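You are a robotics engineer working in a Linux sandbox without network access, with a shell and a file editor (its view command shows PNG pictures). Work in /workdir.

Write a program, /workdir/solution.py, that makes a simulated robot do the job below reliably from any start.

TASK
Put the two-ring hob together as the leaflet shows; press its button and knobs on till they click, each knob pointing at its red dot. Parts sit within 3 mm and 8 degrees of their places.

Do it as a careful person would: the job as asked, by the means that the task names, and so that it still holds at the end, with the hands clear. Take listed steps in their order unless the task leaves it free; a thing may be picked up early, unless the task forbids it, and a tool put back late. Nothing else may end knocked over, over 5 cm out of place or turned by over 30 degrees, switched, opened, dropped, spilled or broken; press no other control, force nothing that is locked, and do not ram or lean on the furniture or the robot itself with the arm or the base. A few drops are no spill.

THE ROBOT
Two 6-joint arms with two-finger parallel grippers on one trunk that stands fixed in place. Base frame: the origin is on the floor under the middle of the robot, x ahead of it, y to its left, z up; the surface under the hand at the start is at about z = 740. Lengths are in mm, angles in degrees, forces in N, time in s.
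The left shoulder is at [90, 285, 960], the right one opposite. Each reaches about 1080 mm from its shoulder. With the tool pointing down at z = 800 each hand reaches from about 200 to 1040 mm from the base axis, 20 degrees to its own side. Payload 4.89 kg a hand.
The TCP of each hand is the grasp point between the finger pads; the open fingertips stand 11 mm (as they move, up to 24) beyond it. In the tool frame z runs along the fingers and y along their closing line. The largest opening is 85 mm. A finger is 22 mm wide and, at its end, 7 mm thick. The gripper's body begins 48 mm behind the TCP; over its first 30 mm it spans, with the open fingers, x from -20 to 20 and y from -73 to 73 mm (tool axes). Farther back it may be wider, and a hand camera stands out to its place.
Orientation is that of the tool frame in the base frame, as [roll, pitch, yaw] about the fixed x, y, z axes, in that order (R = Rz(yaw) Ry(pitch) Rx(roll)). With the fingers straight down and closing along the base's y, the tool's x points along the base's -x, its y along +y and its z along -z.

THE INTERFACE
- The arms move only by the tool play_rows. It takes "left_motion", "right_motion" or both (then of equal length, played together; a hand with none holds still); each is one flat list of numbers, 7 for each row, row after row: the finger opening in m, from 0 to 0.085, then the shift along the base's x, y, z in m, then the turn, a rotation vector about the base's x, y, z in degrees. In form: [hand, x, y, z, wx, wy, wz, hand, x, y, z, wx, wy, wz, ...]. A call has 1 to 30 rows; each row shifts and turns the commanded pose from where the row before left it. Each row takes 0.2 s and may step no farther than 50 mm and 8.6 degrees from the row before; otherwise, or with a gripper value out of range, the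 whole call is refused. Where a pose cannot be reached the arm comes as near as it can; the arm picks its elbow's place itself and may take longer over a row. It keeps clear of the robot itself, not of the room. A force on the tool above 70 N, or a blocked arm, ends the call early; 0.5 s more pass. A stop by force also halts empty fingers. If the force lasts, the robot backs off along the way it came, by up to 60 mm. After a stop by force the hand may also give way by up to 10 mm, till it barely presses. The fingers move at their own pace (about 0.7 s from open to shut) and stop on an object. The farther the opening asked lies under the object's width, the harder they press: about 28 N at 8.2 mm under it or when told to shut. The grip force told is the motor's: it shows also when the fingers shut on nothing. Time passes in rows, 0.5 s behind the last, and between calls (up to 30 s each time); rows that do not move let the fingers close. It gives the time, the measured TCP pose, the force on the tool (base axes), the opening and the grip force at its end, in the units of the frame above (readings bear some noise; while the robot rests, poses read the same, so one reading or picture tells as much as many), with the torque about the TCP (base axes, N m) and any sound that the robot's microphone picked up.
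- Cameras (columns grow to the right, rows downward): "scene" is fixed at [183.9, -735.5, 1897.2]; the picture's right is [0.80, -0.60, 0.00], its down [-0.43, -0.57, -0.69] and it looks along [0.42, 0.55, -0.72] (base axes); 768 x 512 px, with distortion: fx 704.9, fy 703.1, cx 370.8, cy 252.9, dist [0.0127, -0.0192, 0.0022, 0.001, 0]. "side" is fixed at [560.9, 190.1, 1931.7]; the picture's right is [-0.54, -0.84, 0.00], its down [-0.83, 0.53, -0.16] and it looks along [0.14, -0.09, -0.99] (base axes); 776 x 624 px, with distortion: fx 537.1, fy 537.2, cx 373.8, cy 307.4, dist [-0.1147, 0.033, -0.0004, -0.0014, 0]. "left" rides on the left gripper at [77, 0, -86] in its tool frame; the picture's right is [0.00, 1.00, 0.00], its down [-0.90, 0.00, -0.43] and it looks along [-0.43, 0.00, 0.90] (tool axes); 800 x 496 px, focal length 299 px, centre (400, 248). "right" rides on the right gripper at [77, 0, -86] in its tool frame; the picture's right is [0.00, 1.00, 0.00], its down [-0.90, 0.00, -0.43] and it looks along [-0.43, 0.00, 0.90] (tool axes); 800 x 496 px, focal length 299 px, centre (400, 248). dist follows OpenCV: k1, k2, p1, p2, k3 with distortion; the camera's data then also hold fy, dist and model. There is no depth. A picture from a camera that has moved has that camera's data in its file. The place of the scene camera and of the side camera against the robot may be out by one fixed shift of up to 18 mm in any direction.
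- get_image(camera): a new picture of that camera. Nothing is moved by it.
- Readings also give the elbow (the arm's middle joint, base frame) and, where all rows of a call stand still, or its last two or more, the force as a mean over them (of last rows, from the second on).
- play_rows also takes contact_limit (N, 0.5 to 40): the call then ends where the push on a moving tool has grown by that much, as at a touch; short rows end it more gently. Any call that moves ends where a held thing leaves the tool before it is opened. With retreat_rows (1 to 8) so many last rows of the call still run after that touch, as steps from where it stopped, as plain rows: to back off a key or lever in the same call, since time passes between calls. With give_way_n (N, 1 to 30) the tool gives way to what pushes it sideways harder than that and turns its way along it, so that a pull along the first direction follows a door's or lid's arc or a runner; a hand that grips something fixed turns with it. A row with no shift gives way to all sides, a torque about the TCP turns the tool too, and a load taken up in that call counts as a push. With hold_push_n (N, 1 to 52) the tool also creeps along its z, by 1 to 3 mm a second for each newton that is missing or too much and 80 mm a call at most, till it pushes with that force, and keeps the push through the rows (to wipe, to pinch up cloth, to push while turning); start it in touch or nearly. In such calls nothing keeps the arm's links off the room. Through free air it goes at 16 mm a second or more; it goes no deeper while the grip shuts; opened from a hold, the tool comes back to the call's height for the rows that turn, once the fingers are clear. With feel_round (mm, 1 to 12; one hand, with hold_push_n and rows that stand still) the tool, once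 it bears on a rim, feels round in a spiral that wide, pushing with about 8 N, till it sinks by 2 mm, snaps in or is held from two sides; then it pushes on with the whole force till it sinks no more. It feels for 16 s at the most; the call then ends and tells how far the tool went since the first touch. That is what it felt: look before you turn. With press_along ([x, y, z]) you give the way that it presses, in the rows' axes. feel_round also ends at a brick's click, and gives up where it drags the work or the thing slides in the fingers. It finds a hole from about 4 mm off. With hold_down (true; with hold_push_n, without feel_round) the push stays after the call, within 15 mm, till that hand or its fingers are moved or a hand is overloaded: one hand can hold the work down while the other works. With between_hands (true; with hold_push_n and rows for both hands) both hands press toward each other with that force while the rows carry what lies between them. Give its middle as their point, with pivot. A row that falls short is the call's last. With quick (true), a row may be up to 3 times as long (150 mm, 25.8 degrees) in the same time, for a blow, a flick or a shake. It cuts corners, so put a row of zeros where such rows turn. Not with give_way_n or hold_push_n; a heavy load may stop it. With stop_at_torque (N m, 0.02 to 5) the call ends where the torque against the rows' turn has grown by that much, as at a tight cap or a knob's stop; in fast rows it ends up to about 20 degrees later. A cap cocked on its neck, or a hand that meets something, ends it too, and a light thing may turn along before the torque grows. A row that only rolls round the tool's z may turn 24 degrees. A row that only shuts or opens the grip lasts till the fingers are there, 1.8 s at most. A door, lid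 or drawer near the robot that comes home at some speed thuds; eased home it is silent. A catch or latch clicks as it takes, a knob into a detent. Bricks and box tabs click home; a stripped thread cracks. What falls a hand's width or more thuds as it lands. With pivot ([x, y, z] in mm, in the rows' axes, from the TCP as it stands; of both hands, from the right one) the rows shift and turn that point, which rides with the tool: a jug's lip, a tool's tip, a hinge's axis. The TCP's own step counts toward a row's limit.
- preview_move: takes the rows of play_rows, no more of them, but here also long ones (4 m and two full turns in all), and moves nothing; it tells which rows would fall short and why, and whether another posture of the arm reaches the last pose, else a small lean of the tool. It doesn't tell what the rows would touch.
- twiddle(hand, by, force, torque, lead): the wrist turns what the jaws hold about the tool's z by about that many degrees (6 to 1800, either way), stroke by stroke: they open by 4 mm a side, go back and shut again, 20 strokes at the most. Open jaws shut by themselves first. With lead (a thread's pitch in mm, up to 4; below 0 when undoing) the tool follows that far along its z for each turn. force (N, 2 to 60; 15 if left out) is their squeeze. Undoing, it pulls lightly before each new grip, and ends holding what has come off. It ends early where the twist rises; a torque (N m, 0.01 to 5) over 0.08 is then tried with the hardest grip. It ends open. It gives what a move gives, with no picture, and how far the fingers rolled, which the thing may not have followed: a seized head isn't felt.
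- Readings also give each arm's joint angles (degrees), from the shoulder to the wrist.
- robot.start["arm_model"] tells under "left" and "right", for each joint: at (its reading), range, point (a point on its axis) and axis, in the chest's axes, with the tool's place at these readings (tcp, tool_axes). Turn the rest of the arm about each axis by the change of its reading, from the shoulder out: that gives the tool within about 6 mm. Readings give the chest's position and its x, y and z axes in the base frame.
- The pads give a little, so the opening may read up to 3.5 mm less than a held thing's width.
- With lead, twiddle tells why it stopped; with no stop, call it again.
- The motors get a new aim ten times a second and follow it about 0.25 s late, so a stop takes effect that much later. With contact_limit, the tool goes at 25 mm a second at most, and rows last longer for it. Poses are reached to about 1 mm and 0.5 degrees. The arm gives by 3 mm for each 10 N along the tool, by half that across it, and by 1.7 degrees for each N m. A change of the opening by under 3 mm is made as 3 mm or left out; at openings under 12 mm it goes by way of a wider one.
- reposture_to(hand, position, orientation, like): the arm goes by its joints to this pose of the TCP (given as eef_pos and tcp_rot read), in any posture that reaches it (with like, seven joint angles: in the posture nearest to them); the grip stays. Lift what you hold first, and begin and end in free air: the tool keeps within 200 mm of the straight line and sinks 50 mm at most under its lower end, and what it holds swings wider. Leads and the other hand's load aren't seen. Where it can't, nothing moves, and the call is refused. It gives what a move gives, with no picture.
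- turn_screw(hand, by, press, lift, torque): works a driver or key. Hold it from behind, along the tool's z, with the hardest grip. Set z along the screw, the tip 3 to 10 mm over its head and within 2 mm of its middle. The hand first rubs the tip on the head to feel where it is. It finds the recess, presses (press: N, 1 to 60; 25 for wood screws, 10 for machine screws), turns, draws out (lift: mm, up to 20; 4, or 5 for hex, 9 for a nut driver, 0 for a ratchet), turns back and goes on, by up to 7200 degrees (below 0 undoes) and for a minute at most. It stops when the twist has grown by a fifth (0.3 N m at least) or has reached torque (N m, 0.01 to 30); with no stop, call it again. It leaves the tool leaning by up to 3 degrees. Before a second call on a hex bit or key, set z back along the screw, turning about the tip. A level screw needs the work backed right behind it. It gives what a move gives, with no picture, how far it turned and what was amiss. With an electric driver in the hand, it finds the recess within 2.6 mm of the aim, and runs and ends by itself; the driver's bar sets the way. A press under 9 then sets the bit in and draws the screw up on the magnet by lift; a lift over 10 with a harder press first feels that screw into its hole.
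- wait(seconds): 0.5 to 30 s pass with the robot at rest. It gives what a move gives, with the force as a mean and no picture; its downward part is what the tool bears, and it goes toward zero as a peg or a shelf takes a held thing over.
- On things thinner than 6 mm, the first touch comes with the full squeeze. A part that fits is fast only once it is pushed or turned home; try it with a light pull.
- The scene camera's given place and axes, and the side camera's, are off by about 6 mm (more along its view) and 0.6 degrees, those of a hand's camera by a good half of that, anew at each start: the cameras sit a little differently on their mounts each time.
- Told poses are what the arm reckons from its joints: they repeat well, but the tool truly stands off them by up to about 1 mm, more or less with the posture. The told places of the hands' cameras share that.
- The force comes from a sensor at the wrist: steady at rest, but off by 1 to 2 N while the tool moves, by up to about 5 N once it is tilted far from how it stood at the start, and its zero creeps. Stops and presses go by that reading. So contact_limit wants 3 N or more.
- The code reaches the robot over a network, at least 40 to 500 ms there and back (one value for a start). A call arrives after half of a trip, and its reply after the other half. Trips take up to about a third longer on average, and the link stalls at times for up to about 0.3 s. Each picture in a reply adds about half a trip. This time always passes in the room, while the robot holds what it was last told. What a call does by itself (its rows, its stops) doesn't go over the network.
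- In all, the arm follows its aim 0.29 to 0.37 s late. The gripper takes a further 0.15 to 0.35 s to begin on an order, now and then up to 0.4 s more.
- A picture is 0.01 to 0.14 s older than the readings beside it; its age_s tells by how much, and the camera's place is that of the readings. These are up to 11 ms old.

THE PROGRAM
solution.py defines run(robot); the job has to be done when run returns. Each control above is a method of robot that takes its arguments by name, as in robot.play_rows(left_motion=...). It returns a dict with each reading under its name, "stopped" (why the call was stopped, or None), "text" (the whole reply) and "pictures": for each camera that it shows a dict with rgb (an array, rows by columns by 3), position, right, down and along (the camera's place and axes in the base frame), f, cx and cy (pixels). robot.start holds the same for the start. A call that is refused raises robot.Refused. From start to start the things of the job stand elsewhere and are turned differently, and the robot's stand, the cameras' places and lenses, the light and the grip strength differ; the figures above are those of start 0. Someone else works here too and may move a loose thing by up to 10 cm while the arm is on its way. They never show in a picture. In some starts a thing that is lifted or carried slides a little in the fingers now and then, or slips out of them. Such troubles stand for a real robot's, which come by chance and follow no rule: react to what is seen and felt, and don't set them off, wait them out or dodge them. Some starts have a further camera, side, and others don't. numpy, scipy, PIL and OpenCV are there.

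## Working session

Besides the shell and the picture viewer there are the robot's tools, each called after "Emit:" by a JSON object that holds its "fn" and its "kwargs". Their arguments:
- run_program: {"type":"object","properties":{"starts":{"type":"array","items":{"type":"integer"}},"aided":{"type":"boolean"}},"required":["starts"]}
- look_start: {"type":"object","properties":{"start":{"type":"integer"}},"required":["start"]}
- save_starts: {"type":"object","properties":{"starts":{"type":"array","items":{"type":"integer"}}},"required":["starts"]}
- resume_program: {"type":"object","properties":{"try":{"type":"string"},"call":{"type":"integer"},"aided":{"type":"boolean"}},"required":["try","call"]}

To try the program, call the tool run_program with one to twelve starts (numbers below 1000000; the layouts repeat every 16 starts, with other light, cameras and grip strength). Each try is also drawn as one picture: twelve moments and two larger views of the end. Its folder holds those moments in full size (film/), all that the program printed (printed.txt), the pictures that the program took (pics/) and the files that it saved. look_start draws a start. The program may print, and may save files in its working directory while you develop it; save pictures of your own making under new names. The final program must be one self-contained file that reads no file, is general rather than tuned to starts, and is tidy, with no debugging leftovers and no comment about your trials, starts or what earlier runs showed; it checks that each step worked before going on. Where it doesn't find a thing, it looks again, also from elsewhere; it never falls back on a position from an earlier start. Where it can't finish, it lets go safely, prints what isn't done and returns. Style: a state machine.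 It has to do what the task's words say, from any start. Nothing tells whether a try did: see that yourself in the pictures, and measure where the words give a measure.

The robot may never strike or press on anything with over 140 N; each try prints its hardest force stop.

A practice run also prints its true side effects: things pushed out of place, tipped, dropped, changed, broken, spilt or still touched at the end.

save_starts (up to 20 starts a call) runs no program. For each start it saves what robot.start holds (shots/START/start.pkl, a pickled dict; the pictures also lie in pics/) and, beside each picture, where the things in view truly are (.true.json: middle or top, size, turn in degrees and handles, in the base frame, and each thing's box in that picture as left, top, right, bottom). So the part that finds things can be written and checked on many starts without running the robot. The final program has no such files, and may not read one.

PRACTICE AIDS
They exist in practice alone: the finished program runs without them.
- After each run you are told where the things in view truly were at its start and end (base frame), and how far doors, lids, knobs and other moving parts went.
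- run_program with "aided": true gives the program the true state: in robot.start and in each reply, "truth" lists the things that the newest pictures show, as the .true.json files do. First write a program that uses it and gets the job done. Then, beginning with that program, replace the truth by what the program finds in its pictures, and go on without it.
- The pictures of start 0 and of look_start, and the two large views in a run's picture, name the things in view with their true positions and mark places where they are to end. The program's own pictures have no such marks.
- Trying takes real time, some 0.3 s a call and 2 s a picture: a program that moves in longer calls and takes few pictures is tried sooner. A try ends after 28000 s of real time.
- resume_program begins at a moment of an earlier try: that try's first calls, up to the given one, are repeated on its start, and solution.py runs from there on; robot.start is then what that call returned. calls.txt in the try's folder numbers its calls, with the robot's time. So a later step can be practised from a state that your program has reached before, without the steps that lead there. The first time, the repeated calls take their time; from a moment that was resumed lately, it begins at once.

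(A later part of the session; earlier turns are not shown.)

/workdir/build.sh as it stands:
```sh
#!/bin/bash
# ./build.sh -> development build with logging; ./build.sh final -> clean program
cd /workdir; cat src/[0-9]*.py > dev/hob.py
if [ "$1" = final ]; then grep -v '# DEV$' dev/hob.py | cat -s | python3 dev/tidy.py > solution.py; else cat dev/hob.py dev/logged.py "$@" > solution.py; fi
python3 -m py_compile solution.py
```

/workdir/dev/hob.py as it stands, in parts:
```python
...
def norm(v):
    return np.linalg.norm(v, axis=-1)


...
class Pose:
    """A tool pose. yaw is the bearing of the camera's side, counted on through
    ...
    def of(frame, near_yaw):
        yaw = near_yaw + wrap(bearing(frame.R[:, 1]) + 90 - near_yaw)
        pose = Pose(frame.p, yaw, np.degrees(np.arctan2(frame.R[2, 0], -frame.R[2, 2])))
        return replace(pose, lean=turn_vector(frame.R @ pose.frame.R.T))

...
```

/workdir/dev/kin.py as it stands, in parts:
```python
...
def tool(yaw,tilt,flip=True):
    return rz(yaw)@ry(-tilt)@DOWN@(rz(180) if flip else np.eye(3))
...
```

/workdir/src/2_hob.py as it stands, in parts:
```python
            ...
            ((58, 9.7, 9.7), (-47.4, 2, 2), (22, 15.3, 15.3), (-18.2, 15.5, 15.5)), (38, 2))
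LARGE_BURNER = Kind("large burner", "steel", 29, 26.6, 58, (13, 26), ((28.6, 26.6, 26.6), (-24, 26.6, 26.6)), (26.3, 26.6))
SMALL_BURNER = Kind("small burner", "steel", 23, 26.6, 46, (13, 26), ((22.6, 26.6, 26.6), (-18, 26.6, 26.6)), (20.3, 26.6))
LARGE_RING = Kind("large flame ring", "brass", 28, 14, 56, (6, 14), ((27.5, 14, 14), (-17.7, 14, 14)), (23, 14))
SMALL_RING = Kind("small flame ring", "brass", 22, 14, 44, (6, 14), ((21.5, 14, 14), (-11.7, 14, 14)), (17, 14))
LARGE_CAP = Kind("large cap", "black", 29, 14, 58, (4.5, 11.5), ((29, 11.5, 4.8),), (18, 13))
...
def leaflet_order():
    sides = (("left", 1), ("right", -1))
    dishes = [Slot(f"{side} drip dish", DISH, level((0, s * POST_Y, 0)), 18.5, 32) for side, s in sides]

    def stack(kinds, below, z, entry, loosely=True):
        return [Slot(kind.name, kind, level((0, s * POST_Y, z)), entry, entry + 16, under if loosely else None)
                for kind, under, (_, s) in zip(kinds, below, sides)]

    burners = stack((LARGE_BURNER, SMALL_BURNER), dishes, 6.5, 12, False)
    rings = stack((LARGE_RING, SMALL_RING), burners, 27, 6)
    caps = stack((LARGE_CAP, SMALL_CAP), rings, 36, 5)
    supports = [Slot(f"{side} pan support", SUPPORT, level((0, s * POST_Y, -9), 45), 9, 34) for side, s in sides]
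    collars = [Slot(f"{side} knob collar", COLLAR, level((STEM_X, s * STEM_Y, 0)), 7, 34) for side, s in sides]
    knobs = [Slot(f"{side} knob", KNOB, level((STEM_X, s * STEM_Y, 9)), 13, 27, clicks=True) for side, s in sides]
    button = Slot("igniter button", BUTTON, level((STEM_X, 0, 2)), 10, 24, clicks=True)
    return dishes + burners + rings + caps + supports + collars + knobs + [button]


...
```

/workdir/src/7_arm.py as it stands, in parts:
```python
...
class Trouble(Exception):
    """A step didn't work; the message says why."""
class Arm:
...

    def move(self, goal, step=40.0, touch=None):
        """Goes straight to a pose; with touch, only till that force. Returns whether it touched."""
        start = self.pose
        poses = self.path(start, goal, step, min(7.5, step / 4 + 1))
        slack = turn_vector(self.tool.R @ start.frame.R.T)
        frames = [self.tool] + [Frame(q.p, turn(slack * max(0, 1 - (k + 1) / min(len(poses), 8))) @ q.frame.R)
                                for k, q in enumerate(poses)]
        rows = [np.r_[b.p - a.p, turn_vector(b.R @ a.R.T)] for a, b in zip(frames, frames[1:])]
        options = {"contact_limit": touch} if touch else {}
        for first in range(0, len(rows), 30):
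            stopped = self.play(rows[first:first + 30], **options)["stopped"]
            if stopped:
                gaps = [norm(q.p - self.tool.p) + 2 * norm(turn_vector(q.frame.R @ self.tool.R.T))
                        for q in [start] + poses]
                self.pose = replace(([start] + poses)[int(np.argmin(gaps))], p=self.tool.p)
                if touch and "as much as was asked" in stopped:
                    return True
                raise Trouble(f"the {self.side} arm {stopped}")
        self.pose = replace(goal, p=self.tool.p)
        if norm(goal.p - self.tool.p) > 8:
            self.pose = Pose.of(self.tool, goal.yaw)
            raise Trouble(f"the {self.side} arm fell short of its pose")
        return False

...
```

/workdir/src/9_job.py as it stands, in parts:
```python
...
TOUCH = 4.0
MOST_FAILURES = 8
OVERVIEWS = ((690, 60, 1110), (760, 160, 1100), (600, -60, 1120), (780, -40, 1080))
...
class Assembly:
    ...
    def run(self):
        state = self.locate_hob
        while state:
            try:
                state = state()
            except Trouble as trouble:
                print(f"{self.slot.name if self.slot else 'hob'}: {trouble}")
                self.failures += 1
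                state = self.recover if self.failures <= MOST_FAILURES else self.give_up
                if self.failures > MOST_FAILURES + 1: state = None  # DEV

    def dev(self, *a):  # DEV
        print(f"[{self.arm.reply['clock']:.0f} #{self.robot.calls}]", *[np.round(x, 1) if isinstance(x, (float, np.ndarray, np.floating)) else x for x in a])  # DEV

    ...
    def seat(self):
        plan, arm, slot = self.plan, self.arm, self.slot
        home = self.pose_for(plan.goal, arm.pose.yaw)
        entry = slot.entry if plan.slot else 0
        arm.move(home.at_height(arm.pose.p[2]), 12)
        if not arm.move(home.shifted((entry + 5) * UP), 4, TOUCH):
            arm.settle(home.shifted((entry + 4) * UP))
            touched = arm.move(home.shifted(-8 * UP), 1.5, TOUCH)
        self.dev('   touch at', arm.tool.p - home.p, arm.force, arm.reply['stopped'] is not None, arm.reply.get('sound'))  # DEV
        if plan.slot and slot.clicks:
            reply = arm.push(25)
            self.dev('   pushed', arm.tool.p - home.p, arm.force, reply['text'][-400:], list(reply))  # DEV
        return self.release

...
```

```bash
cd /workdir && grep -E '^\[|^left knob|^heard' runs/009_start7/printed.txt | cut -c1-190 | head -120
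```

```text
[27 #17] left hob [788.7 -45.  810.7] [-0.6  0.4 -0.8 -0.1 -0.4  0. ] 0.1
[76 #42] right hob [787.5 -45.3 809.6] [-0.5  1.1  1.7  0.   0.   0.2] 0.1
[92 #52] left drip dish left  yaw -60.0 -90.0 tilt 0 cost 0.2
[103 #57]    seen [-0.6 -0.2  0. ] 0 0.9 0.9
[112 #62]    grip 43.5 moved [-0.1 -0.4  0.5] 1.0 held [ 0.2 -0.2 26.6] free [-0.1  0.   0.2] [-0.1 -0.   0. ] 1.0
[119 #66]    in hand [-0.3  0.   0.3] [-0.1 -0.1  0. ] 0.9 0.8 43.5
[119 #66]    hob [-0.2  0.1  0.2] -0.0 0.6
[130 #73]    touch at [-0.   0.6 -0.9] [-0.1  1.5 -0.1] True None
[134 #76]    hob [-0.2  0.3 -0.3] -0.0 0.6
[134 #76]    placed [ 0.2  0.5 -0.5] [-0.2 -0.2  0. ] -29.8 0.9
[134 #76] right drip dish right  yaw 60.0 80.0 tilt 0 cost 0.2
[144 #81]    seen [-0.1 -0.6  0. ] 0 0.9 0.9
[153 #87]    grip 43.5 moved [-0.3  0.5 -0.2] 0.9 held [-0.4  0.  25.6] free [ 0.  -0.  -0.1] [-0.  0.  0.] 0.9
[160 #91]    in hand [-0.2 -0.4  0.2] [-0.1 -0.   0. ] 0.8 0.8 43.5
[160 #91]    hob [-0.3 -0.4  0.4] 0.0 0.6
[171 #98]    touch at [-0.5  0.  -0.5] [0.2 0.3 2.6] True None
[174 #101]    hob [-0.4 -0.3  0.2] 0.0 0.6
[174 #101]    placed [-0.5  0.8 -0.7] [ 0.2 -0.1  0. ] 19.8 0.9
[174 #101] large burner right  yaw 70.0 90.0 tilt 0 cost 0.1
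[178 #104]    seen [-0.5 -1.1  0. ] 0 0.8 1.0
[187 #109]    grip 57.6 moved [-0.2 -0.2 -0. ] 1.0 held [ 0.1 -0.3 33.8] free [ 0.1 -0.1 -0.1] [ 0.3  0.6 -0. ] 1.0
[194 #113]    in hand [ 0.4 -0.7 -0.1] [ 0.5  0.1 -0. ] 1.0 0.8 57.6
[194 #113]    hob [-0.5 -0.4  0.2] 0.0 0.7
[202 #117]    touch at [-0.   0.2 -2.3] [0.  0.  0.9] True None
[205 #120]    hob [-0.3 -0.6  0.1] 0.0 0.6
[205 #120]    placed [-0.3  0.3 -2.6] [ 0.6 -0.1  0. ] 19.7 0.7
[205 #120] small burner right  yaw 80.0 50.0 tilt 10 cost 0.6
[212 #125]    seen [-1.3 -1.2 -1.1] 0 0.8 1.0
[220 #130]    grip 45.6 moved [-0.2 -0.2  0.1] 0.9 held [-5.1 -0.7 37.5] free [-0.1 -0.2  0.1] [ 0.4  0.5 -0. ] 0.9
[230 #136]    in hand [-0.3  0.4  0. ] [ 0.2 -0.3  0. ] 0.9 0.8 45.6
[230 #136]    hob [-0.4 -0.2  0.3] 0.0 0.7
[238 #140]    touch at [-0.1 -0.2 -2.8] [0.2 0.2 1.3] True None
[241 #143]    hob [-0.2 -0.1  0.1] -0.0 0.7
[241 #143]    placed [-0.3 -0.2 -2.9] [ 0.1 -0.1  0. ] -30.1 0.8
[241 #143] large flame ring left  yaw -80.0 -80.0 tilt 0 cost 0.9
[251 #148]    seen [-0.2  0.5  0. ] 0 0.9 1.0
[261 #154]    grip 53.6 moved [ 0.2 -0.3 -0.1] 0.8 held [ 0.5  0.1 28.2] free [ 1.   0.1 -1.1] [-0.6  0.1  0. ] 0.8
[267 #158]    in hand [ 0.  -0.1 -0.2] [-0.3 -0.4  0. ] 0.8 0.8 53.2
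[267 #158]    hob [-0.2  0.2 -0.1] 0.0 0.6
[274 #162]    touch at [ 0.5  0.  -0.5] [0.5 1.  0.5] True None
[276 #165]    hob [-0.3 -0.  -0.1] -0.0 0.6
[276 #165]    placed [ 0.7 -0.2  0.2] [-0.4 -0.3  0. ] 0.0 0.8
[276 #165] small flame ring right  yaw 50.0 50.0 tilt 0 cost 1.1
[288 #170]    seen [-0.5 -1.2  0. ] 0 0.8 1.0
[296 #175]    grip 42.3 moved [ 0.2 -0.5 -0. ] 0.9 held [ 0.9 -0.4 29.1] free [ 0.6  0.  -0.7] [ 0.1 -0.4  0. ] 0.8
[302 #179]    in hand [-0.5  0.4 -0.6] [ 0.  -0.2  0. ] 0.6 0.8 42.3
[302 #179]    hob [-0.2 -0.5  0.4] 0.0 0.8
[312 #186]    touch at [-0.1 -0.2 -0.8] [0.3 0.2 1.6] True None
[315 #189]    hob [-0.2 -0.3 -0. ] 0.0 0.7
[315 #189]    placed [-0.3  0.  -0.3] [-0.2  0.6  0. ] 0.0 0.7
[315 #189] large cap right  yaw 70.0 90.0 tilt 0 cost 1.4
[319 #192]    seen [0.4 0.2 0. ] 0 1.0 1.0
[328 #197]    grip 57.1 moved [-0.2 -0.4  0. ] 1.0 held [-0.3 -0.3 25.3] free [-0.2  0.   0.3] [-0.4  0.5  0. ] 1.0
[334 #201]    in hand [ 0.6 -0.2  0.6] [-0.1 -0.1  0. ] 0.9 0.7 57.1
[334 #201]    hob [-0.3 -0.4  0. ] -0.0 0.7
[341 #205]    touch at [-0.2  0.1 -1.4] [-0.1 -0.4  0.9] True None
[344 #208]    hob [-0.3 -0.4 -0. ] -0.0 0.7
[344 #208]    placed [ 0.4  0.1 -1.2] [ 0.9  0.7 -0. ] 20.2 0.9
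[344 #208] small cap left  yaw -60.0 -90.0 tilt 10 cost 1.9
[358 #215]    seen [0.2 0.3 0. ] 0 1.0 1.0
[366 #220]    grip 44.9 moved [ 0.1 -0.4  0.1] 0.9 held [-3.4 -0.4 29.6] free [-0.4 -0.1  0.5] [ 0.5 -0.4  0. ] 0.9
[375 #225]    in hand [-0.3  0.1  0. ] [-0.2 -0.7  0. ] 0.9 0.7 44.9
[375 #225]    hob [-0.2  0.  -0.1] -0.0 0.7
[383 #230]    touch at [ 0.4  1.  -0.6] [1.  0.8 0.2] True None
[386 #233]    hob [-0.1  0.1 -0.1] -0.0 0.7
[386 #233]    placed [ 0.2  0.9 -1.9] [-1.6 -0.1  0. ] -30.2 0.9
[386 #233] left pan support left  yaw -31.5 -45.0 tilt 20 cost 1.1
[391 #236]    seen [-0.1  0.   0. ] -0.4 0.7 1.0
[398 #241]    grip 8.0 moved [-0.1 -0.6  0.4] 0.8 held [20.8 -0.3 96. ] free [-0.   0.   0.2] [ 0.   0.2 -0. ] 0.8
[406 #246]    in hand [-0.5  0.   0.5] [-0.2 -0.3  0. ] 0.8 0.8 8.0
[406 #246]    hob [-0.   0.1 -0.3] -0.0 0.4
[414 #250]    touch at [ 0.1 -0.   0.6] [-0.5  0.  -2.7] True None
[416 #253]    hob [ 0.1 -0.1 -0.3] 0.0 0.5
[416 #253]    placed [ 0.3 -0.1  0.4] [ 0.3 -0.1  0. ] 44.6 0.8
[416 #253] right pan support right  yaw 49.3 45.0 tilt 10 cost 0.3
[426 #258]    seen [-0.4  0.1  0. ] 0.2 0.8 1.0
[434 #263]    grip 8.0 moved [-0.3  0.1  0.4] 0.8 held [33.2 -0.  89. ] free [-0.   0.   0.1] [ 0.1 -0.   0. ] 0.7
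[442 #268]    in hand [0.4 0.3 0.3] [-0.  -0.4  0. ] 0.8 0.8 8.0
[442 #268]    hob [-0.2 -0.1 -0.1] -0.0 0.3
[449 #272]    touch at [ 0.1 -0.3  0.4] [ 0.5  0.  -1.6] True None
[453 #275]    hob [-1.4 -0.4 -0.4] -0.1 0.4
[453 #275]    placed [1.4 0.4 1.1] [ 0.  -0.1  0. ] 45.2 0.8
[453 #275] left knob collar left  yaw -100.0 -150.0 tilt 0 cost 1.2
[465 #280]    seen [-0.3 -1.   0. ] 0 1.0 0.9
[473 #285]    grip 39.6 moved [-0.1  0.3 -0. ] 0.3 held [-0.3 -0.5 24.1] free [ 0.1  0.  -0.1] [ 0.8  0.2 -0. ] 0.3
[480 #290]    in hand [ 0.1  0.3 -0.2] [-0.2  0.   0. ] 0.8 0.8 38.8
[480 #290]    hob [-0.2 -0.1 -0.3] 0.0 0.4
[490 #297]    touch at [-0.2  0.5  0.5] [0.  0.8 0.6] True None
[493 #300]    hob [ 0.2 -0.2 -0.2] -0.0 0.4
[493 #300]    placed [ 0.5  0.7 -0.7] [-0.9 -0.   0. ] -50.2 1.0
[493 #300] right knob collar right  yaw 10.0 30.0 tilt 0 cost 0.3
[505 #305]    seen [0.3 0.4 0. ] 0 0.9 1.0
[514 #310]    grip 40.0 moved [-0.4  0.  -0. ] 0.7 held [-0.4  0.2 24.1] free [ 1.1  0.1 -1.4] [-0.  -0.9  0. ] 0.9
[522 #315]    in hand [0.1 0.1 0.2] [ 0.7 -1.3  0. ] 0.7 0.8 40.0
[522 #315]    hob [-0.3 -0.5  0.1] -0.0 0.4
[530 #319]    touch at [-0.3  0.1  0. ] [ 0.8 -0.8  1.8] True None
[533 #322]    hob [-0.3 -0.6 -0.1] 0.0 0.4
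[533 #322]    placed [-0.7 -0.  -0.9] [ 1.4 -1.3  0. ] 20.0 0.8
[533 #322] left knob left  yaw -160.0 -153.2 tilt 0 cost 1.9
[545 #327]    seen [1.3 0.5 1.1] -0.8 0.8 1.0
[552 #332]    grip 33.7 moved [-0.  -0.1 -0. ] 0.7 held [ 0.  -0.2 27.4] free [ 0.2  0.  -0.1] [ 0.1  1.  -0. ] 0.7
[557 #336]    in hand [-0.1  0.2  0.2] [-0.1  0.5  0. ] 0.7 0.7 33.7
[557 #336]    hob [-0.2  0.1 -0.5] 0.0 0.4
[564 #340]    touch at [-0.2 -0.2  2.4] [0.2 0.8 1.1] True None
[566 #341]    pushed [0.3 0.4 0.9] [-5.1  4.3 22.6] ce: [0.48, 0.41, 0.91]
heard: snap ['stopped', 'text', 'clock', 'left_eef_pos', 'left_tcp_rot', 'left_contact_force', 'left_mean force', 'left_wrist_torque', 'left_gripper_width', 'left_grip_force', 'left_joint an
left knob: the left arm fell short of its pose
[600 #364] left knob left  yaw -130.0 -306.8 tilt 10 cost 3.8
[615 #369]    seen [ 1.5 -0.2  1.1] 0.5 0.9 1.0
[623 #374]    grip 33.7 moved [-0.6 -0.  -0.2] 0.8 held [-3.7 -0.2 28.7] free [ 0.2 -0.2 -0.4] [-0.3 -0.7  0. ] 0.8
[632 #378]    in hand [0.3 0.1 0.4] [-0.7  0.4  0. ] 0.4 0.7 33.2
[632 #378]    hob [ 0.  -0.1 -0.2] 0.0 0.4
[634 #380]    touch at [ 1.2  0.  31.9] [-0.9  0.5  1.9] True None
[636 #381]    pushed [ 0.9 -0.9 31.5] [-3.9  2.8 23.1] 1]
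left knob: the left arm fell short of its pose
left knob: the part isn't in sight
left knob: the part isn't in sight
left knob: the part isn't in sight
left knob: the part isn't in sight
left knob: the part isn't in sight
```

View /workdir/runs/009_start7/film.png

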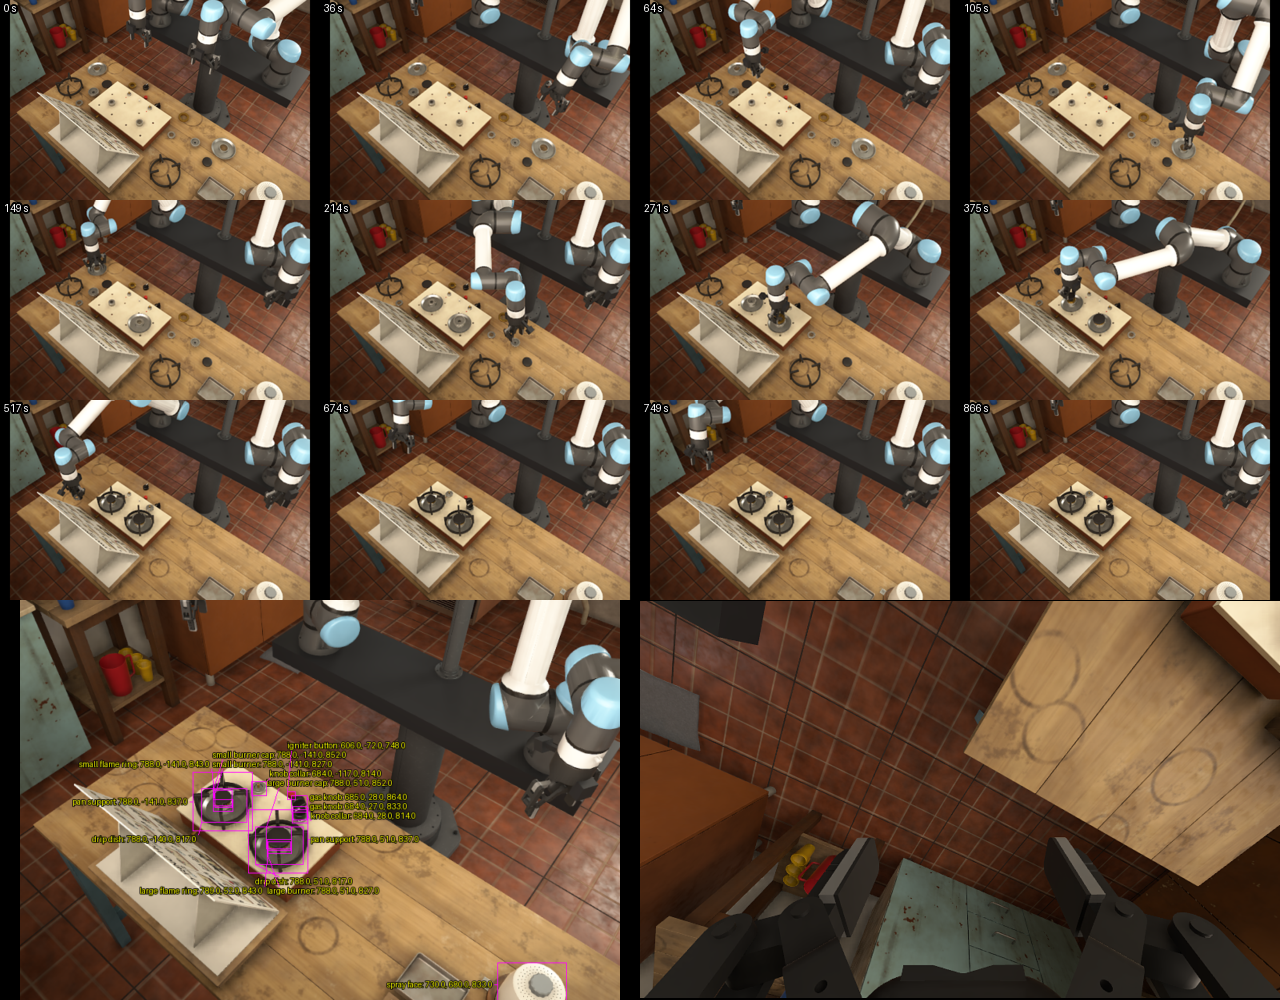

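```bash
cd /workdir && cat > dev/log.py <<'E'
import pickle,sys,numpy as np
def load(run):
    f=open(f'/workdir/runs/{run}/log.pkl','rb');out=[]
    while True:
        try: out.append(pickle.load(f))
        except EOFError: return out
if __name__=='__main__':
    np.set_printoptions(precision=1,suppress=True,linewidth=200)
    for n,name,k,r in load(sys.argv[1]):
        if int(sys.argv[2])<=n<=int(sys.argv[3]):
            if name=='get_image': print(n,name,k);continue
            s='left' if 'left_motion' in k else 'right';m=np.array(k[s+'_motion']).reshape(-1,7)
            print(n,s[0],len(m),'open %.0f'%(m[-1,0]*1000),m[:,1:4].sum(0)*1000,m[:,4:].sum(0),{a:b for a,b in k.items() if 'motion' not in a},'->',r['clock'],r[s+'_eef_pos'],r[s+'_tcp_rot'],'F',r[s+'_contact_force'],'w',r[s+'_gripper_width'],(r['stopped'] or '')[:60],r.get('heard',''))
            if len(sys.argv)>4: print('     ',r['text'].split('\nclock')[0][:400])
E
python3 dev/log.py 009_start7 338 346 t; cat runs/009_start7/calls.txt | sed -n 336,346p; ls runs/009_start7
```

```text
338 l 2 open 0 [ 0.1  0.1 -8. ] [0.1 0.2 0.2] {'contact_limit': 4.0} -> 559.6 [684.2, 26.8, 865.0] [179.6, 0.4, -152.8] F [-0.6, 1.3, 0.3] w 33.7  
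      clock: 559.6
left_eef_pos: [684.2, 26.8, 865.0]
left_tcp_rot: [179.6, 0.4, -152.8]
left_contact_force: [-0.6, 1.3, 0.3]
left_wrist_torque: [-0.19, -0.08, 0.01]
left_gripper_width: 33.7
left_grip_force: 33.5
left_joint angles: [21.9, 40.5, 0.0, 76.2, 116.7, 90.6, 49.1]
left_elbow: [312.9, 310.0, 1283.1]
right_eef_pos: [479.8, -518.9, 1060.0]
right_tcp_rot: [-179.9, 0.2, 120.0]
right_contact_force: 
339 l 1 open 0 [ 0.1  0.1 -1.3] [-0.3 -0.1  0.2] {} -> 560.7 [684.0, 26.9, 863.7] [-179.9, 0.5, -152.3] F [-0.1, 0.9, 0.3] w 33.7  
      clock: 560.7
left_eef_pos: [684.0, 26.9, 863.7]
left_tcp_rot: [-179.9, 0.5, -152.3]
left_contact_force: [-0.1, 0.9, 0.3]
left_wrist_torque: [-0.12, -0.03, 0.01]
left_gripper_width: 33.7
left_grip_force: 33.4
left_joint angles: [21.9, 40.3, 0.0, 76.8, 117.5, 90.3, 49.5]
left_elbow: [312.9, 311.0, 1283.9]
right_eef_pos: [479.8, -519.0, 1059.9]
right_tcp_rot: [-179.9, 0.2, 120.0]
right_contact_force:
340 l 17 open 0 [  0.3  -0.  -25. ] [ 0.1  0.2 -0.3] {'contact_limit': 4.0} -> 564.0 [684.1, 26.7, 849.1] [179.6, 0.4, -152.8] F [0.2, 0.8, 1.1] w 33.7 stopped in row 13 (left hand): the force on the tool changed 
      clock: 564.0
left_eef_pos: [684.1, 26.7, 849.1]
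left_tcp_rot: [179.6, 0.4, -152.8]
left_contact_force: [0.2, 0.8, 1.1]
left_wrist_torque: [-0.12, -0.01, 0.01]
left_gripper_width: 33.7
left_grip_force: 33.5
left_joint angles: [21.9, 41.5, 0.0, 77.0, 118.5, 90.6, 49.1]
left_elbow: [318.8, 308.0, 1277.9]
right_eef_pos: [479.8, -518.9, 1060.0]
right_tcp_rot: [-179.9, 0.2, 120.0]
right_contact_force: [
341 l 4 open 0 [0. 0. 0.] [0. 0. 0.] {'hold_push_n': 25, 'press_along': [0, 0, -1]} -> 565.6 [684.6, 27.3, 847.6] [179.8, 0.3, -152.8] F [-5.1, 4.3, 22.6] w 33.7  snap
      clock: 565.6
left_eef_pos: [684.6, 27.3, 847.6]
left_tcp_rot: [179.8, 0.3, -152.8]
left_contact_force: [-5.1, 4.3, 22.6]
left_mean force: [-3.8, 3.73, 17.32]
left_wrist_torque: [-0.06, 0.09, 0.02]
left_gripper_width: 33.7
left_grip_force: 33.5
left_joint angles: [21.8, 41.6, 0.0, 77.1, 118.8, 90.4, 49.0]
left_elbow: [319.1, 309.0, 1278.0]
right_eef_pos: [479.2, -519.0, 1060.2]
right_tcp_rot: [-179
342 l 1 open 44 [0. 0. 0.] [0. 0. 0.] {} -> 567.5 [684.5, 27.3, 847.6] [179.8, 0.4, -152.8] F [0.0, 1.5, 0.3] w 44.0  
      clock: 567.5
left_eef_pos: [684.5, 27.3, 847.6]
left_tcp_rot: [179.8, 0.4, -152.8]
left_contact_force: [0.0, 1.5, 0.3]
left_mean force: [-0.02, 1.44, 0.56]
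left_wrist_torque: [-0.21, 0.01, 0.01]
left_gripper_width: 44.0
left_grip_force: 0.1
left_joint angles: [21.8, 41.5, 0.0, 77.3, 118.9, 90.4, 49.1]
left_elbow: [319.1, 309.0, 1278.0]
right_eef_pos: [479.8, -519.0, 1059.8]
right_tcp_rot: [-179.9,
343 l 4 open 44 [ 0.  0. 50.] [-0.1 -0.   0.2] {} -> 569.2 [684.6, 27.2, 886.8] [179.9, 0.4, -152.8] F [-0.6, 0.8, 0.5] w 44.0  
      clock: 569.2
left_eef_pos: [684.6, 27.2, 886.8]
left_tcp_rot: [179.9, 0.4, -152.8]
left_contact_force: [-0.6, 0.8, 0.5]
left_wrist_torque: [-0.11, -0.1, -0.02]
left_gripper_width: 44.0
left_grip_force: 0.0
left_joint angles: [21.8, 39.1, 0.0, 75.2, 114.4, 90.4, 49.1]
left_elbow: [305.9, 314.0, 1290.0]
right_eef_pos: [479.8, -519.0, 1059.7]
right_tcp_rot: [-179.9, 0.2, 120.0]
right_contact_force: [
344 l 2 open 44 [ 0.  0. 20.] [-0. -0.  0.] {} -> 570.4 [684.5, 27.1, 906.8] [179.8, 0.4, -152.8] F [-0.4, 0.9, 0.2] w 44.0  
      clock: 570.4
left_eef_pos: [684.5, 27.1, 906.8]
left_tcp_rot: [179.8, 0.4, -152.8]
left_contact_force: [-0.4, 0.9, 0.2]
left_wrist_torque: [-0.12, -0.05, -0.01]
left_gripper_width: 44.0
left_grip_force: 0.2
left_joint angles: [21.8, 38.0, 0.0, 73.9, 112.0, 90.4, 49.1]
left_elbow: [299.8, 316.0, 1294.9]
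right_eef_pos: [479.8, -519.0, 1059.7]
right_tcp_rot: [-179.9, 0.2, 120.0]
right_contact_force: 
345 l 2 open 85 [ 0.   0.  58.3] [-0.1 -0.  -0. ] {} -> 572.3 [684.4, 27.1, 964.6] [180.0, -0.1, -152.8] F [0.2, 1.0, -0.1] w 85.2  
      clock: 572.3
left_eef_pos: [684.4, 27.1, 964.6]
left_tcp_rot: [180.0, -0.1, -152.8]
left_contact_force: [0.2, 1.0, -0.1]
left_wrist_torque: [-0.15, 0.02, 0.0]
left_gripper_width: 85.2
left_grip_force: 0.0
left_joint angles: [21.7, 35.4, 0.0, 69.3, 104.7, 89.9, 48.9]
left_elbow: [285.9, 322.1, 1306.1]
right_eef_pos: [479.8, -519.0, 1059.8]
right_tcp_rot: [-179.9, 0.2, 120.0]
right_contact_force: [0
346 l 14 open 85 [-139.2   79.1    0.5] [-15.3   2.8 103.2] {} -> 575.9 [546.0, 105.3, 965.3] [179.9, -18.0, -49.4] F [-0.5, -0.1, -1.2] w 85.2  
      clock: 575.9
left_eef_pos: [546.0, 105.3, 965.3]
left_tcp_rot: [179.9, -18.0, -49.4]
left_contact_force: [-0.5, -0.1, -1.2]
left_wrist_torque: [0.0, -0.13, 0.0]
left_gripper_width: 85.2
left_grip_force: 0.1
left_joint angles: [15.2, 8.5, 0.0, 114.1, 137.6, 79.9, 147.1]
left_elbow: [119.2, 397.1, 1379.9]
right_eef_pos: [479.8, -518.9, 1059.8]
right_tcp_rot: [-179.9, 0.2, 120.0]
right_contact_force:
336 557.3 s get_image
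337 558.4 s play_rows
338 559.6 s play_rows
339 560.7 s play_rows
340 564.0 s play_rows
341 565.6 s play_rows
342 567.5 s play_rows
343 569.2 s play_rows
344 570.4 s play_rows
345 572.3 s play_rows
346 575.9 s play_rows
cal.pkl
calls.txt
film
film.png
log.pkl
pics
printed.txt
solution.py
```

```bash
cd /workdir && python3 - <<'E'
s=open('src/7_arm.py').read()
s=s.replace('''    def move(self, goal, step=40.0, touch=None):
        """Goes straight to a pose; with touch, only till that force. Returns whether it touched."""
        start = self.pose
''','''    def move(self, goal, step=40.0, touch=None):
        """Goes straight to a pose; with touch, only till that force. Returns whether it touched."""
        for _ in range(2):
            if self.stroke(goal, step, touch):
                return True
            if norm(goal.p - self.tool.p) < 5:
                return False
        self.pose = Pose.of(self.tool, goal.yaw)
        raise Trouble(f"the {self.side} arm fell short of its pose")

    def stroke(self, goal, step, touch):
        start = self.pose
''')
s=s.replace('''        if norm(goal.p - self.tool.p) > 8:
            self.pose = Pose.of(self.tool, goal.yaw)
            raise Trouble(f"the {self.side} arm fell short of its pose")
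''','')
open('src/7_arm.py','w').write(s)
s=open('src/2_hob.py').read()
s=s.replace("dishes, 6.5, 12, False)","dishes, 3.9, 14.6, False)").replace("burners, 27, 6)","burners, 26.5, 4.5)").replace("rings, 36, 5)","rings, 35.1, 5)").replace("POST_Y, -9), 45), 9, 34)","POST_Y, -8.5), 45), 8.5, 34)")
s=s.replace("56, (6, 14)","56, (4.5, 14)").replace("44, (6, 14)","44, (4.5, 14)").replace("(13, 26)","(14, 26)")
open('src/2_hob.py','w').write(s)
s=open('src/9_job.py').read()
s=s.replace("arm.force, reply['text'][-400:], list(reply))","arm.force, reply.get('heard'))").replace("arm.reply.get('sound')","arm.reply.get('heard')")
s=s.replace('''        print(f"[{self.arm.reply['clock']:.0f} #{self.robot.calls}]", *[np.round(x, 1) if isinstance(x, (float, np.ndarray, np.floating)) else x for x in a])  # DEV''','''        print(f"[{self.arm.reply['clock']:.0f} #{self.robot.calls}]", *[np.round(x, 1) if isinstance(x, np.ndarray) else round(x, 2) if isinstance(x, float) else x for x in a], file=open('dev.txt', 'a'))  # DEV''')
s=s.replace('''                self.failures += 1
''','''                self.dev('TROUBLE', str(trouble))  # DEV
                self.failures += 1
''')
s=s.replace("MOST_FAILURES = 8","MOST_FAILURES = 3")
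open('src/9_job.py','w').write(s)
E
./build.sh
```

```text
(no output)
```

Emit:
{"fn": "run_program", "kwargs": {"starts": [0,1,2,3,4,5]}}

```text
start 0: the program ran to its end; ended at 850 s after 510 calls; force stops 0; side effects: none; picture: runs/010_start0/film.png
truly, at the start (base frame, mm): drip dish middle [786.0, 507.0, 747.0], turned -73.0 degrees; large burner middle [921.0, -142.0, 753.0], turned -91.0 degrees; large flame ring middle [794.0, 344.0, 747.0], turned -176.0 degrees; large burner cap middle [1025.0, -178.0, 747.0], turned -155.0 degrees; pan support middle [971.0, 488.0, 775.0], turned -108.0 degrees; knob collar middle [714.0, 169.0, 744.0], turned -64.0 degrees; drip dish middle [712.0, -249.0, 747.0], turned -98.0 degrees; small burner middle [867.0, 355.0, 753.0], turned -75.0 degrees; small flame ring middle [846.0, -160.0, 747.0], turned -70.0 degrees; small burner cap middle [658.0, 411.0, 747.0], turned -4.0 degrees; pan support middle [934.0, -369.0, 760.0], turned 89.0 degrees; knob collar middle [653.0, -113.0, 744.0], turned -92.0 degrees; gas knob middle [625.0, 210.0, 754.0], turned -30.0 degrees; gas knob middle [685.0, 95.0, 754.0], turned 83.0 degrees; igniter button middle [709.0, -22.0, 748.0], turned 89.0 degrees; two-ring hob middle [871.0, 105.0, 786.0], turned -90.0 degrees
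truly, at the end (base frame, mm): drip dish middle [888.0, 201.0, 817.0], turned -93.0 degrees; large burner middle [889.0, 201.0, 827.0], turned -81.0 degrees; large flame ring middle [889.0, 200.0, 843.0], turned 172.0 degrees; large burner cap middle [888.0, 200.0, 852.0], turned -76.0 degrees; pan support middle [889.0, 201.0, 837.0], turned -90.0 degrees; knob collar middle [784.0, 177.0, 814.0], turned -63.0 degrees; drip dish middle [888.0, 9.0, 817.0], turned -88.0 degrees; small burner middle [888.0, 9.0, 827.0], turned -95.0 degrees; small flame ring middle [888.0, 9.0, 843.0], turned -60.0 degrees; small burner cap middle [888.0, 9.0, 852.0], turned -23.0 degrees; pan support middle [888.0, 9.0, 837.0], turned 90.0 degrees; knob collar middle [784.0, 34.0, 814.0], turned -82.0 degrees; gas knob middle [784.0, 177.0, 833.0], turned -92.0 degrees; gas knob middle [784.0, 33.0, 835.0], turned -93.0 degrees; igniter button middle [784.0, 105.0, 819.0], turned 98.0 degrees
right pan support: the part is no longer where it was
right pan support: the part is no longer where it was
right pan support: the part is no longer where it was
The hob is put together.

start 1: the program ran to its end; ended at 828 s after 472 calls; force stops 0; side effects: none; picture: runs/010_start1/film.png
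truly, at the start (base frame, mm): drip dish middle [778.0, 448.0, 747.0], turned -116.0 degrees; large burner middle [1069.0, -294.0, 753.0], turned 81.0 degrees; large flame ring middle [871.0, 248.0, 747.0], turned -89.0 degrees; large burner cap middle [734.0, -291.0, 747.0], turned -79.0 degrees; pan support middle [973.0, 390.0, 775.0], turned 38.0 degrees; knob collar middle [753.0, 299.0, 744.0], turned -73.0 degrees; drip dish middle [751.0, -415.0, 747.0], turned 110.0 degrees; small burner middle [947.0, 250.0, 753.0], turned -99.0 degrees; small flame ring middle [900.0, -251.0, 747.0], turned 47.0 degrees; small burner cap middle [753.0, 190.0, 747.0], turned 42.0 degrees; pan support middle [931.0, -373.0, 775.0], turned -93.0 degrees; knob collar middle [751.0, -139.0, 744.0], turned 12.0 degrees; gas knob middle [713.0, 58.0, 754.0], turned 130.0 degrees; gas knob middle [698.0, -58.0, 754.0], turned 115.0 degrees; igniter button middle [774.0, 64.0, 748.0], turned -75.0 degrees
truly, at the end (base frame, mm): drip dish middle [938.0, 101.0, 817.0], turned -135.0 degrees; large burner middle [938.0, 101.0, 827.0], turned 96.0 degrees; large flame ring middle [937.0, 100.0, 843.0], turned -79.0 degrees; large burner cap middle [938.0, 99.0, 852.0], turned -74.0 degrees; pan support middle [938.0, 102.0, 837.0], turned 0.0 degrees; knob collar middle [834.0, 77.0, 814.0], turned -93.0 degrees; drip dish middle [938.0, -91.0, 817.0], turned 131.0 degrees; small burner middle [939.0, -91.0, 827.0], turned -76.0 degrees; small flame ring middle [939.0, -90.0, 843.0], turned 45.0 degrees; small burner cap middle [940.0, -89.0, 852.0], turned 22.0 degrees; pan support middle [937.0, -90.0, 837.0], turned -90.0 degrees; knob collar middle [834.0, -66.0, 814.0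], turned 11.0 degrees; gas knob middle [834.0, 77.0, 833.0], turned -91.0 degrees; gas knob middle [834.0, -67.0, 833.0], turned -91.0 degrees; igniter button middle [834.0, 5.0, 819.0], turned -74.0 degrees
small cap: the part is no longer where it was
The hob is put together.

start 2: the program ran to its end; ended at 769 s after 469 calls; force stops 0; side effects: none; picture: runs/010_start2/film.png
truly, at the start (base frame, mm): drip dish middle [715.0, 261.0, 747.0], turned 79.0 degrees; large burner middle [943.0, -290.0, 753.0], turned -147.0 degrees; large flame ring middle [885.0, 222.0, 747.0], turned 147.0 degrees; large burner cap middle [782.0, -320.0, 747.0], turned -159.0 degrees; pan support middle [964.0, 356.0, 775.0], turned -92.0 degrees; knob collar middle [706.0, 66.0, 744.0], turned -33.0 degrees; drip dish middle [721.0, -483.0, 747.0], turned -145.0 degrees; small burner middle [1008.0, 235.0, 753.0], turned 106.0 degrees; small flame ring middle [707.0, -160.0, 747.0], turned -172.0 degrees; small burner cap middle [728.0, 389.0, 747.0], turned -162.0 degrees; pan support middle [889.0, -448.0, 775.0], turned -92.0 degrees; knob collar middle [667.0, -326.0, 744.0], turned 53.0 degrees; gas knob middle [630.0, -20.0, 754.0], turned -29.0 degrees; gas knob middle [701.0, -226.0, 754.0], turned -4.0 degrees; igniter button middle [713.0, -96.0, 748.0], turned 60.0 degrees; two-ring hob middle [871.0, -45.0, 786.0], turned -90.0 degrees
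truly, at the end (base frame, mm): drip dish middle [889.0, 51.0, 817.0], turned 69.0 degrees; large burner middle [889.0, 51.0, 827.0], turned -127.0 degrees; large flame ring middle [889.0, 51.0, 843.0], turned 136.0 degrees; large burner cap middle [889.0, 51.0, 852.0], turned -139.0 degrees; pan support middle [887.0, 52.0, 837.0], turned -90.0 degrees; knob collar middle [784.0, 28.0, 814.0], turned -33.0 degrees; drip dish middle [889.0, -141.0, 817.0], turned -125.0 degrees; small burner middle [888.0, -141.0, 827.0], turned 96.0 degrees; small flame ring middle [889.0, -141.0, 843.0], turned -173.0 degrees; small burner cap middle [889.0, -141.0, 852.0], turned 150.0 degrees; pan support middle [888.0, -140.0, 837.0], turned -90.0 degrees; knob collar middle [784.0, -117.0, 814.0], turned 66.0 degrees; gas knob middle [784.0, 27.0, 833.0], turned -90.0 degrees; gas knob middle [784.0, -117.0, 833.0], turned -89.0 degrees; igniter button middle [784.0, -45.0, 819.0], turned 71.0 degrees; spray face middle [830.0, 680.0, 833.0], turned -90.0 degrees
small cap: the right arm has no free way
The hob is put together.

start 3: the program ran to its end; ended at 732 s after 423 calls; force stops 0; side effects: none; picture: runs/010_start3/film.png
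truly, at the start (base frame, mm): drip dish middle [737.0, 498.0, 747.0], turned 122.0 degrees; large burner middle [956.0, -274.0, 753.0], turned 77.0 degrees; large flame ring middle [759.0, 301.0, 747.0], turned -123.0 degrees; large burner cap middle [704.0, -253.0, 747.0], turned 114.0 degrees; pan support middle [1023.0, 347.0, 775.0], turned -28.0 degrees; knob collar middle [694.0, -112.0, 744.0], turned 59.0 degrees; drip dish middle [751.0, -406.0, 747.0], turned -86.0 degrees; small burner middle [864.0, 256.0, 753.0], turned 34.0 degrees; small flame ring middle [812.0, -274.0, 747.0], turned 143.0 degrees; small burner cap middle [673.0, 189.0, 747.0], turned -147.0 degrees; pan support middle [1006.0, -423.0, 775.0], turned -111.0 degrees; knob collar middle [640.0, -417.0, 744.0], turned 115.0 degrees; gas knob middle [697.0, 5.0, 754.0], turned -72.0 degrees; gas knob middle [624.0, -98.0, 754.0], turned 158.0 degrees; igniter button middle [639.0, 17.0, 748.0], turned 57.0 degrees
truly, at the end (base frame, mm): drip dish middle [889.0, 101.0, 817.0], turned 92.0 degrees; large burner middle [888.0, 102.0, 827.0], turned 96.0 degrees; large flame ring middle [888.0, 101.0, 843.0], turned -133.0 degrees; large burner cap middle [888.0, 101.0, 852.0], turned 135.0 degrees; pan support middle [887.0, 101.0, 837.0], turned 0.0 degrees; knob collar middle [784.0, 77.0, 814.0], turned 68.0 degrees; drip dish middle [888.0, -91.0, 817.0], turned -66.0 degrees; small burner middle [888.0, -91.0, 827.0], turned 14.0 degrees; small flame ring middle [888.0, -91.0, 843.0], turned 153.0 degrees; small burner cap middle [889.0, -91.0, 852.0], turned -168.0 degrees; pan support middle [887.0, -91.0, 837.0], turned -90.0 degrees; knob collar middle [785.0, -67.0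, 814.0], turned 145.0 degrees; gas knob middle [784.0, 77.0, 833.0], turned -90.0 degrees; gas knob middle [784.0, -67.0, 833.0], turned -91.0 degrees; igniter button middle [784.0, 5.0, 819.0], turned 68.0 degrees
The hob is put together.

start 4: the program ran to its end; ended at 836 s after 521 calls; force stops 0; side effects: none; picture: runs/010_start4/film.png
truly, at the start (base frame, mm): drip dish middle [669.0, 304.0, 747.0], turned 110.0 degrees; large burner middle [850.0, -292.0, 753.0], turned -152.0 degrees; large flame ring middle [912.0, 207.0, 747.0], turned -70.0 degrees; large burner cap middle [694.0, -346.0, 747.0], turned -103.0 degrees; pan support middle [848.0, 346.0, 775.0], turned -95.0 degrees; knob collar middle [695.0, 115.0, 744.0], turned -54.0 degrees; drip dish middle [684.0, -460.0, 747.0], turned -84.0 degrees; small burner middle [1079.0, 333.0, 753.0], turned -146.0 degrees; small flame ring middle [838.0, -474.0, 747.0], turned 101.0 degrees; small burner cap middle [644.0, 19.0, 747.0], turned -95.0 degrees; pan support middle [1050.0, -372.0, 775.0], turned -105.0 degrees; knob collar middle [665.0, -254.0, 744.0], turned 75.0 degrees; gas knob middle [712.0, 15.0, 754.0], turned 39.0 degrees; gas knob middle [678.0, -160.0, 754.0], turned -40.0 degrees; igniter button middle [666.0, -80.0, 748.0], turned 112.0 degrees; two-ring hob middle [872.0, -45.0, 786.0], turned -90.0 degrees
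truly, at the end (base frame, mm): drip dish middle [889.0, 51.0, 817.0], turned 100.0 degrees; large burner middle [888.0, 51.0, 827.0], turned -136.0 degrees; large flame ring middle [888.0, 51.0, 843.0], turned -81.0 degrees; large burner cap middle [889.0, 51.0, 852.0], turned -73.0 degrees; pan support middle [888.0, 52.0, 837.0], turned -90.0 degrees; knob collar middle [784.0, 27.0, 814.0], turned -64.0 degrees; drip dish middle [887.0, -142.0, 817.0], turned -63.0 degrees; small burner middle [888.0, -140.0, 827.0], turned -176.0 degrees; small flame ring middle [889.0, -140.0, 843.0], turned 116.0 degrees; small burner cap middle [889.0, -141.0, 852.0], turned -115.0 degrees; pan support middle [889.0, -141.0, 837.0], turned -90.0 degrees; knob collar middle [784.0, -116.0, 814.0], turned 84.0 degrees; gas knob middle [784.0, 27.0, 833.0], turned -89.0 degrees; gas knob middle [784.0, -117.0, 833.0], turned -90.0 degrees; igniter button middle [784.0, -45.0, 819.0], turned 117.0 degrees; spray face middle [830.0, 680.0, 833.0], turned -90.0 degrees
small flame ring: the part is no longer where it was
large cap: the part is no longer where it was
large cap: the part is no longer where it was
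The hob is put together.

start 5: the program ran to its end; ended at 741 s after 406 calls; force stops 0; side effects: none; picture: runs/010_start5/film.png
truly, at the start (base frame, mm): drip dish middle [617.0, 270.0, 747.0], turned -104.0 degrees; large burner middle [841.0, -284.0, 753.0], turned -80.0 degrees; large flame ring middle [912.0, 319.0, 747.0], turned 43.0 degrees; large burner cap middle [573.0, -324.0, 747.0], turned -91.0 degrees; pan support middle [783.0, 319.0, 775.0], turned 93.0 degrees; knob collar middle [644.0, 414.0, 744.0], turned -160.0 degrees; drip dish middle [597.0, -442.0, 747.0], turned -86.0 degrees; small burner middle [862.0, 192.0, 753.0], turned 142.0 degrees; small flame ring middle [739.0, -285.0, 747.0], turned -83.0 degrees; small burner cap middle [543.0, -66.0, 747.0], turned -39.0 degrees; pan support middle [781.0, -424.0, 775.0], turned 84.0 degrees; knob collar middle [598.0, -255.0, 744.0], turned 6.0 degrees; gas knob middle [611.0, -29.0, 754.0], turned -88.0 degrees; gas knob middle [600.0, -136.0, 754.0], turned 62.0 degrees; igniter button middle [569.0, 87.0, 748.0], turned 71.0 degrees; two-ring hob middle [772.0, -45.0, 786.0], turned -90.0 degrees
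truly, at the end (base frame, mm): drip dish middle [788.0, 51.0, 817.0], turned -114.0 degrees; large burner middle [788.0, 52.0, 827.0], turned -59.0 degrees; large flame ring middle [789.0, 52.0, 843.0], turned 17.0 degrees; large burner cap middle [789.0, 51.0, 852.0], turned -61.0 degrees; pan support middle [788.0, 51.0, 837.0], turned 90.0 degrees; knob collar middle [684.0, 28.0, 814.0], turned 176.0 degrees; drip dish middle [788.0, -140.0, 817.0], turned -65.0 degrees; small burner middle [788.0, -141.0, 827.0], turned 125.0 degrees; small flame ring middle [789.0, -140.0, 843.0], turned -73.0 degrees; small burner cap middle [789.0, -140.0, 852.0], turned -59.0 degrees; pan support middle [789.0, -141.0, 837.0], turned 90.0 degrees; knob collar middle [684.0, -116.0, 814.0], turned 17.0 degrees; gas knob middle [684.0, 27.0, 833.0], turned -91.0 degrees; gas knob middle [684.0, -117.0, 833.0], turned -88.0 degrees; igniter button middle [684.0, -45.0, 819.0], turned 70.0 degrees; spray face middle [730.0, 680.0, 833.0], turned -90.0 degrees
The hob is put together.
```

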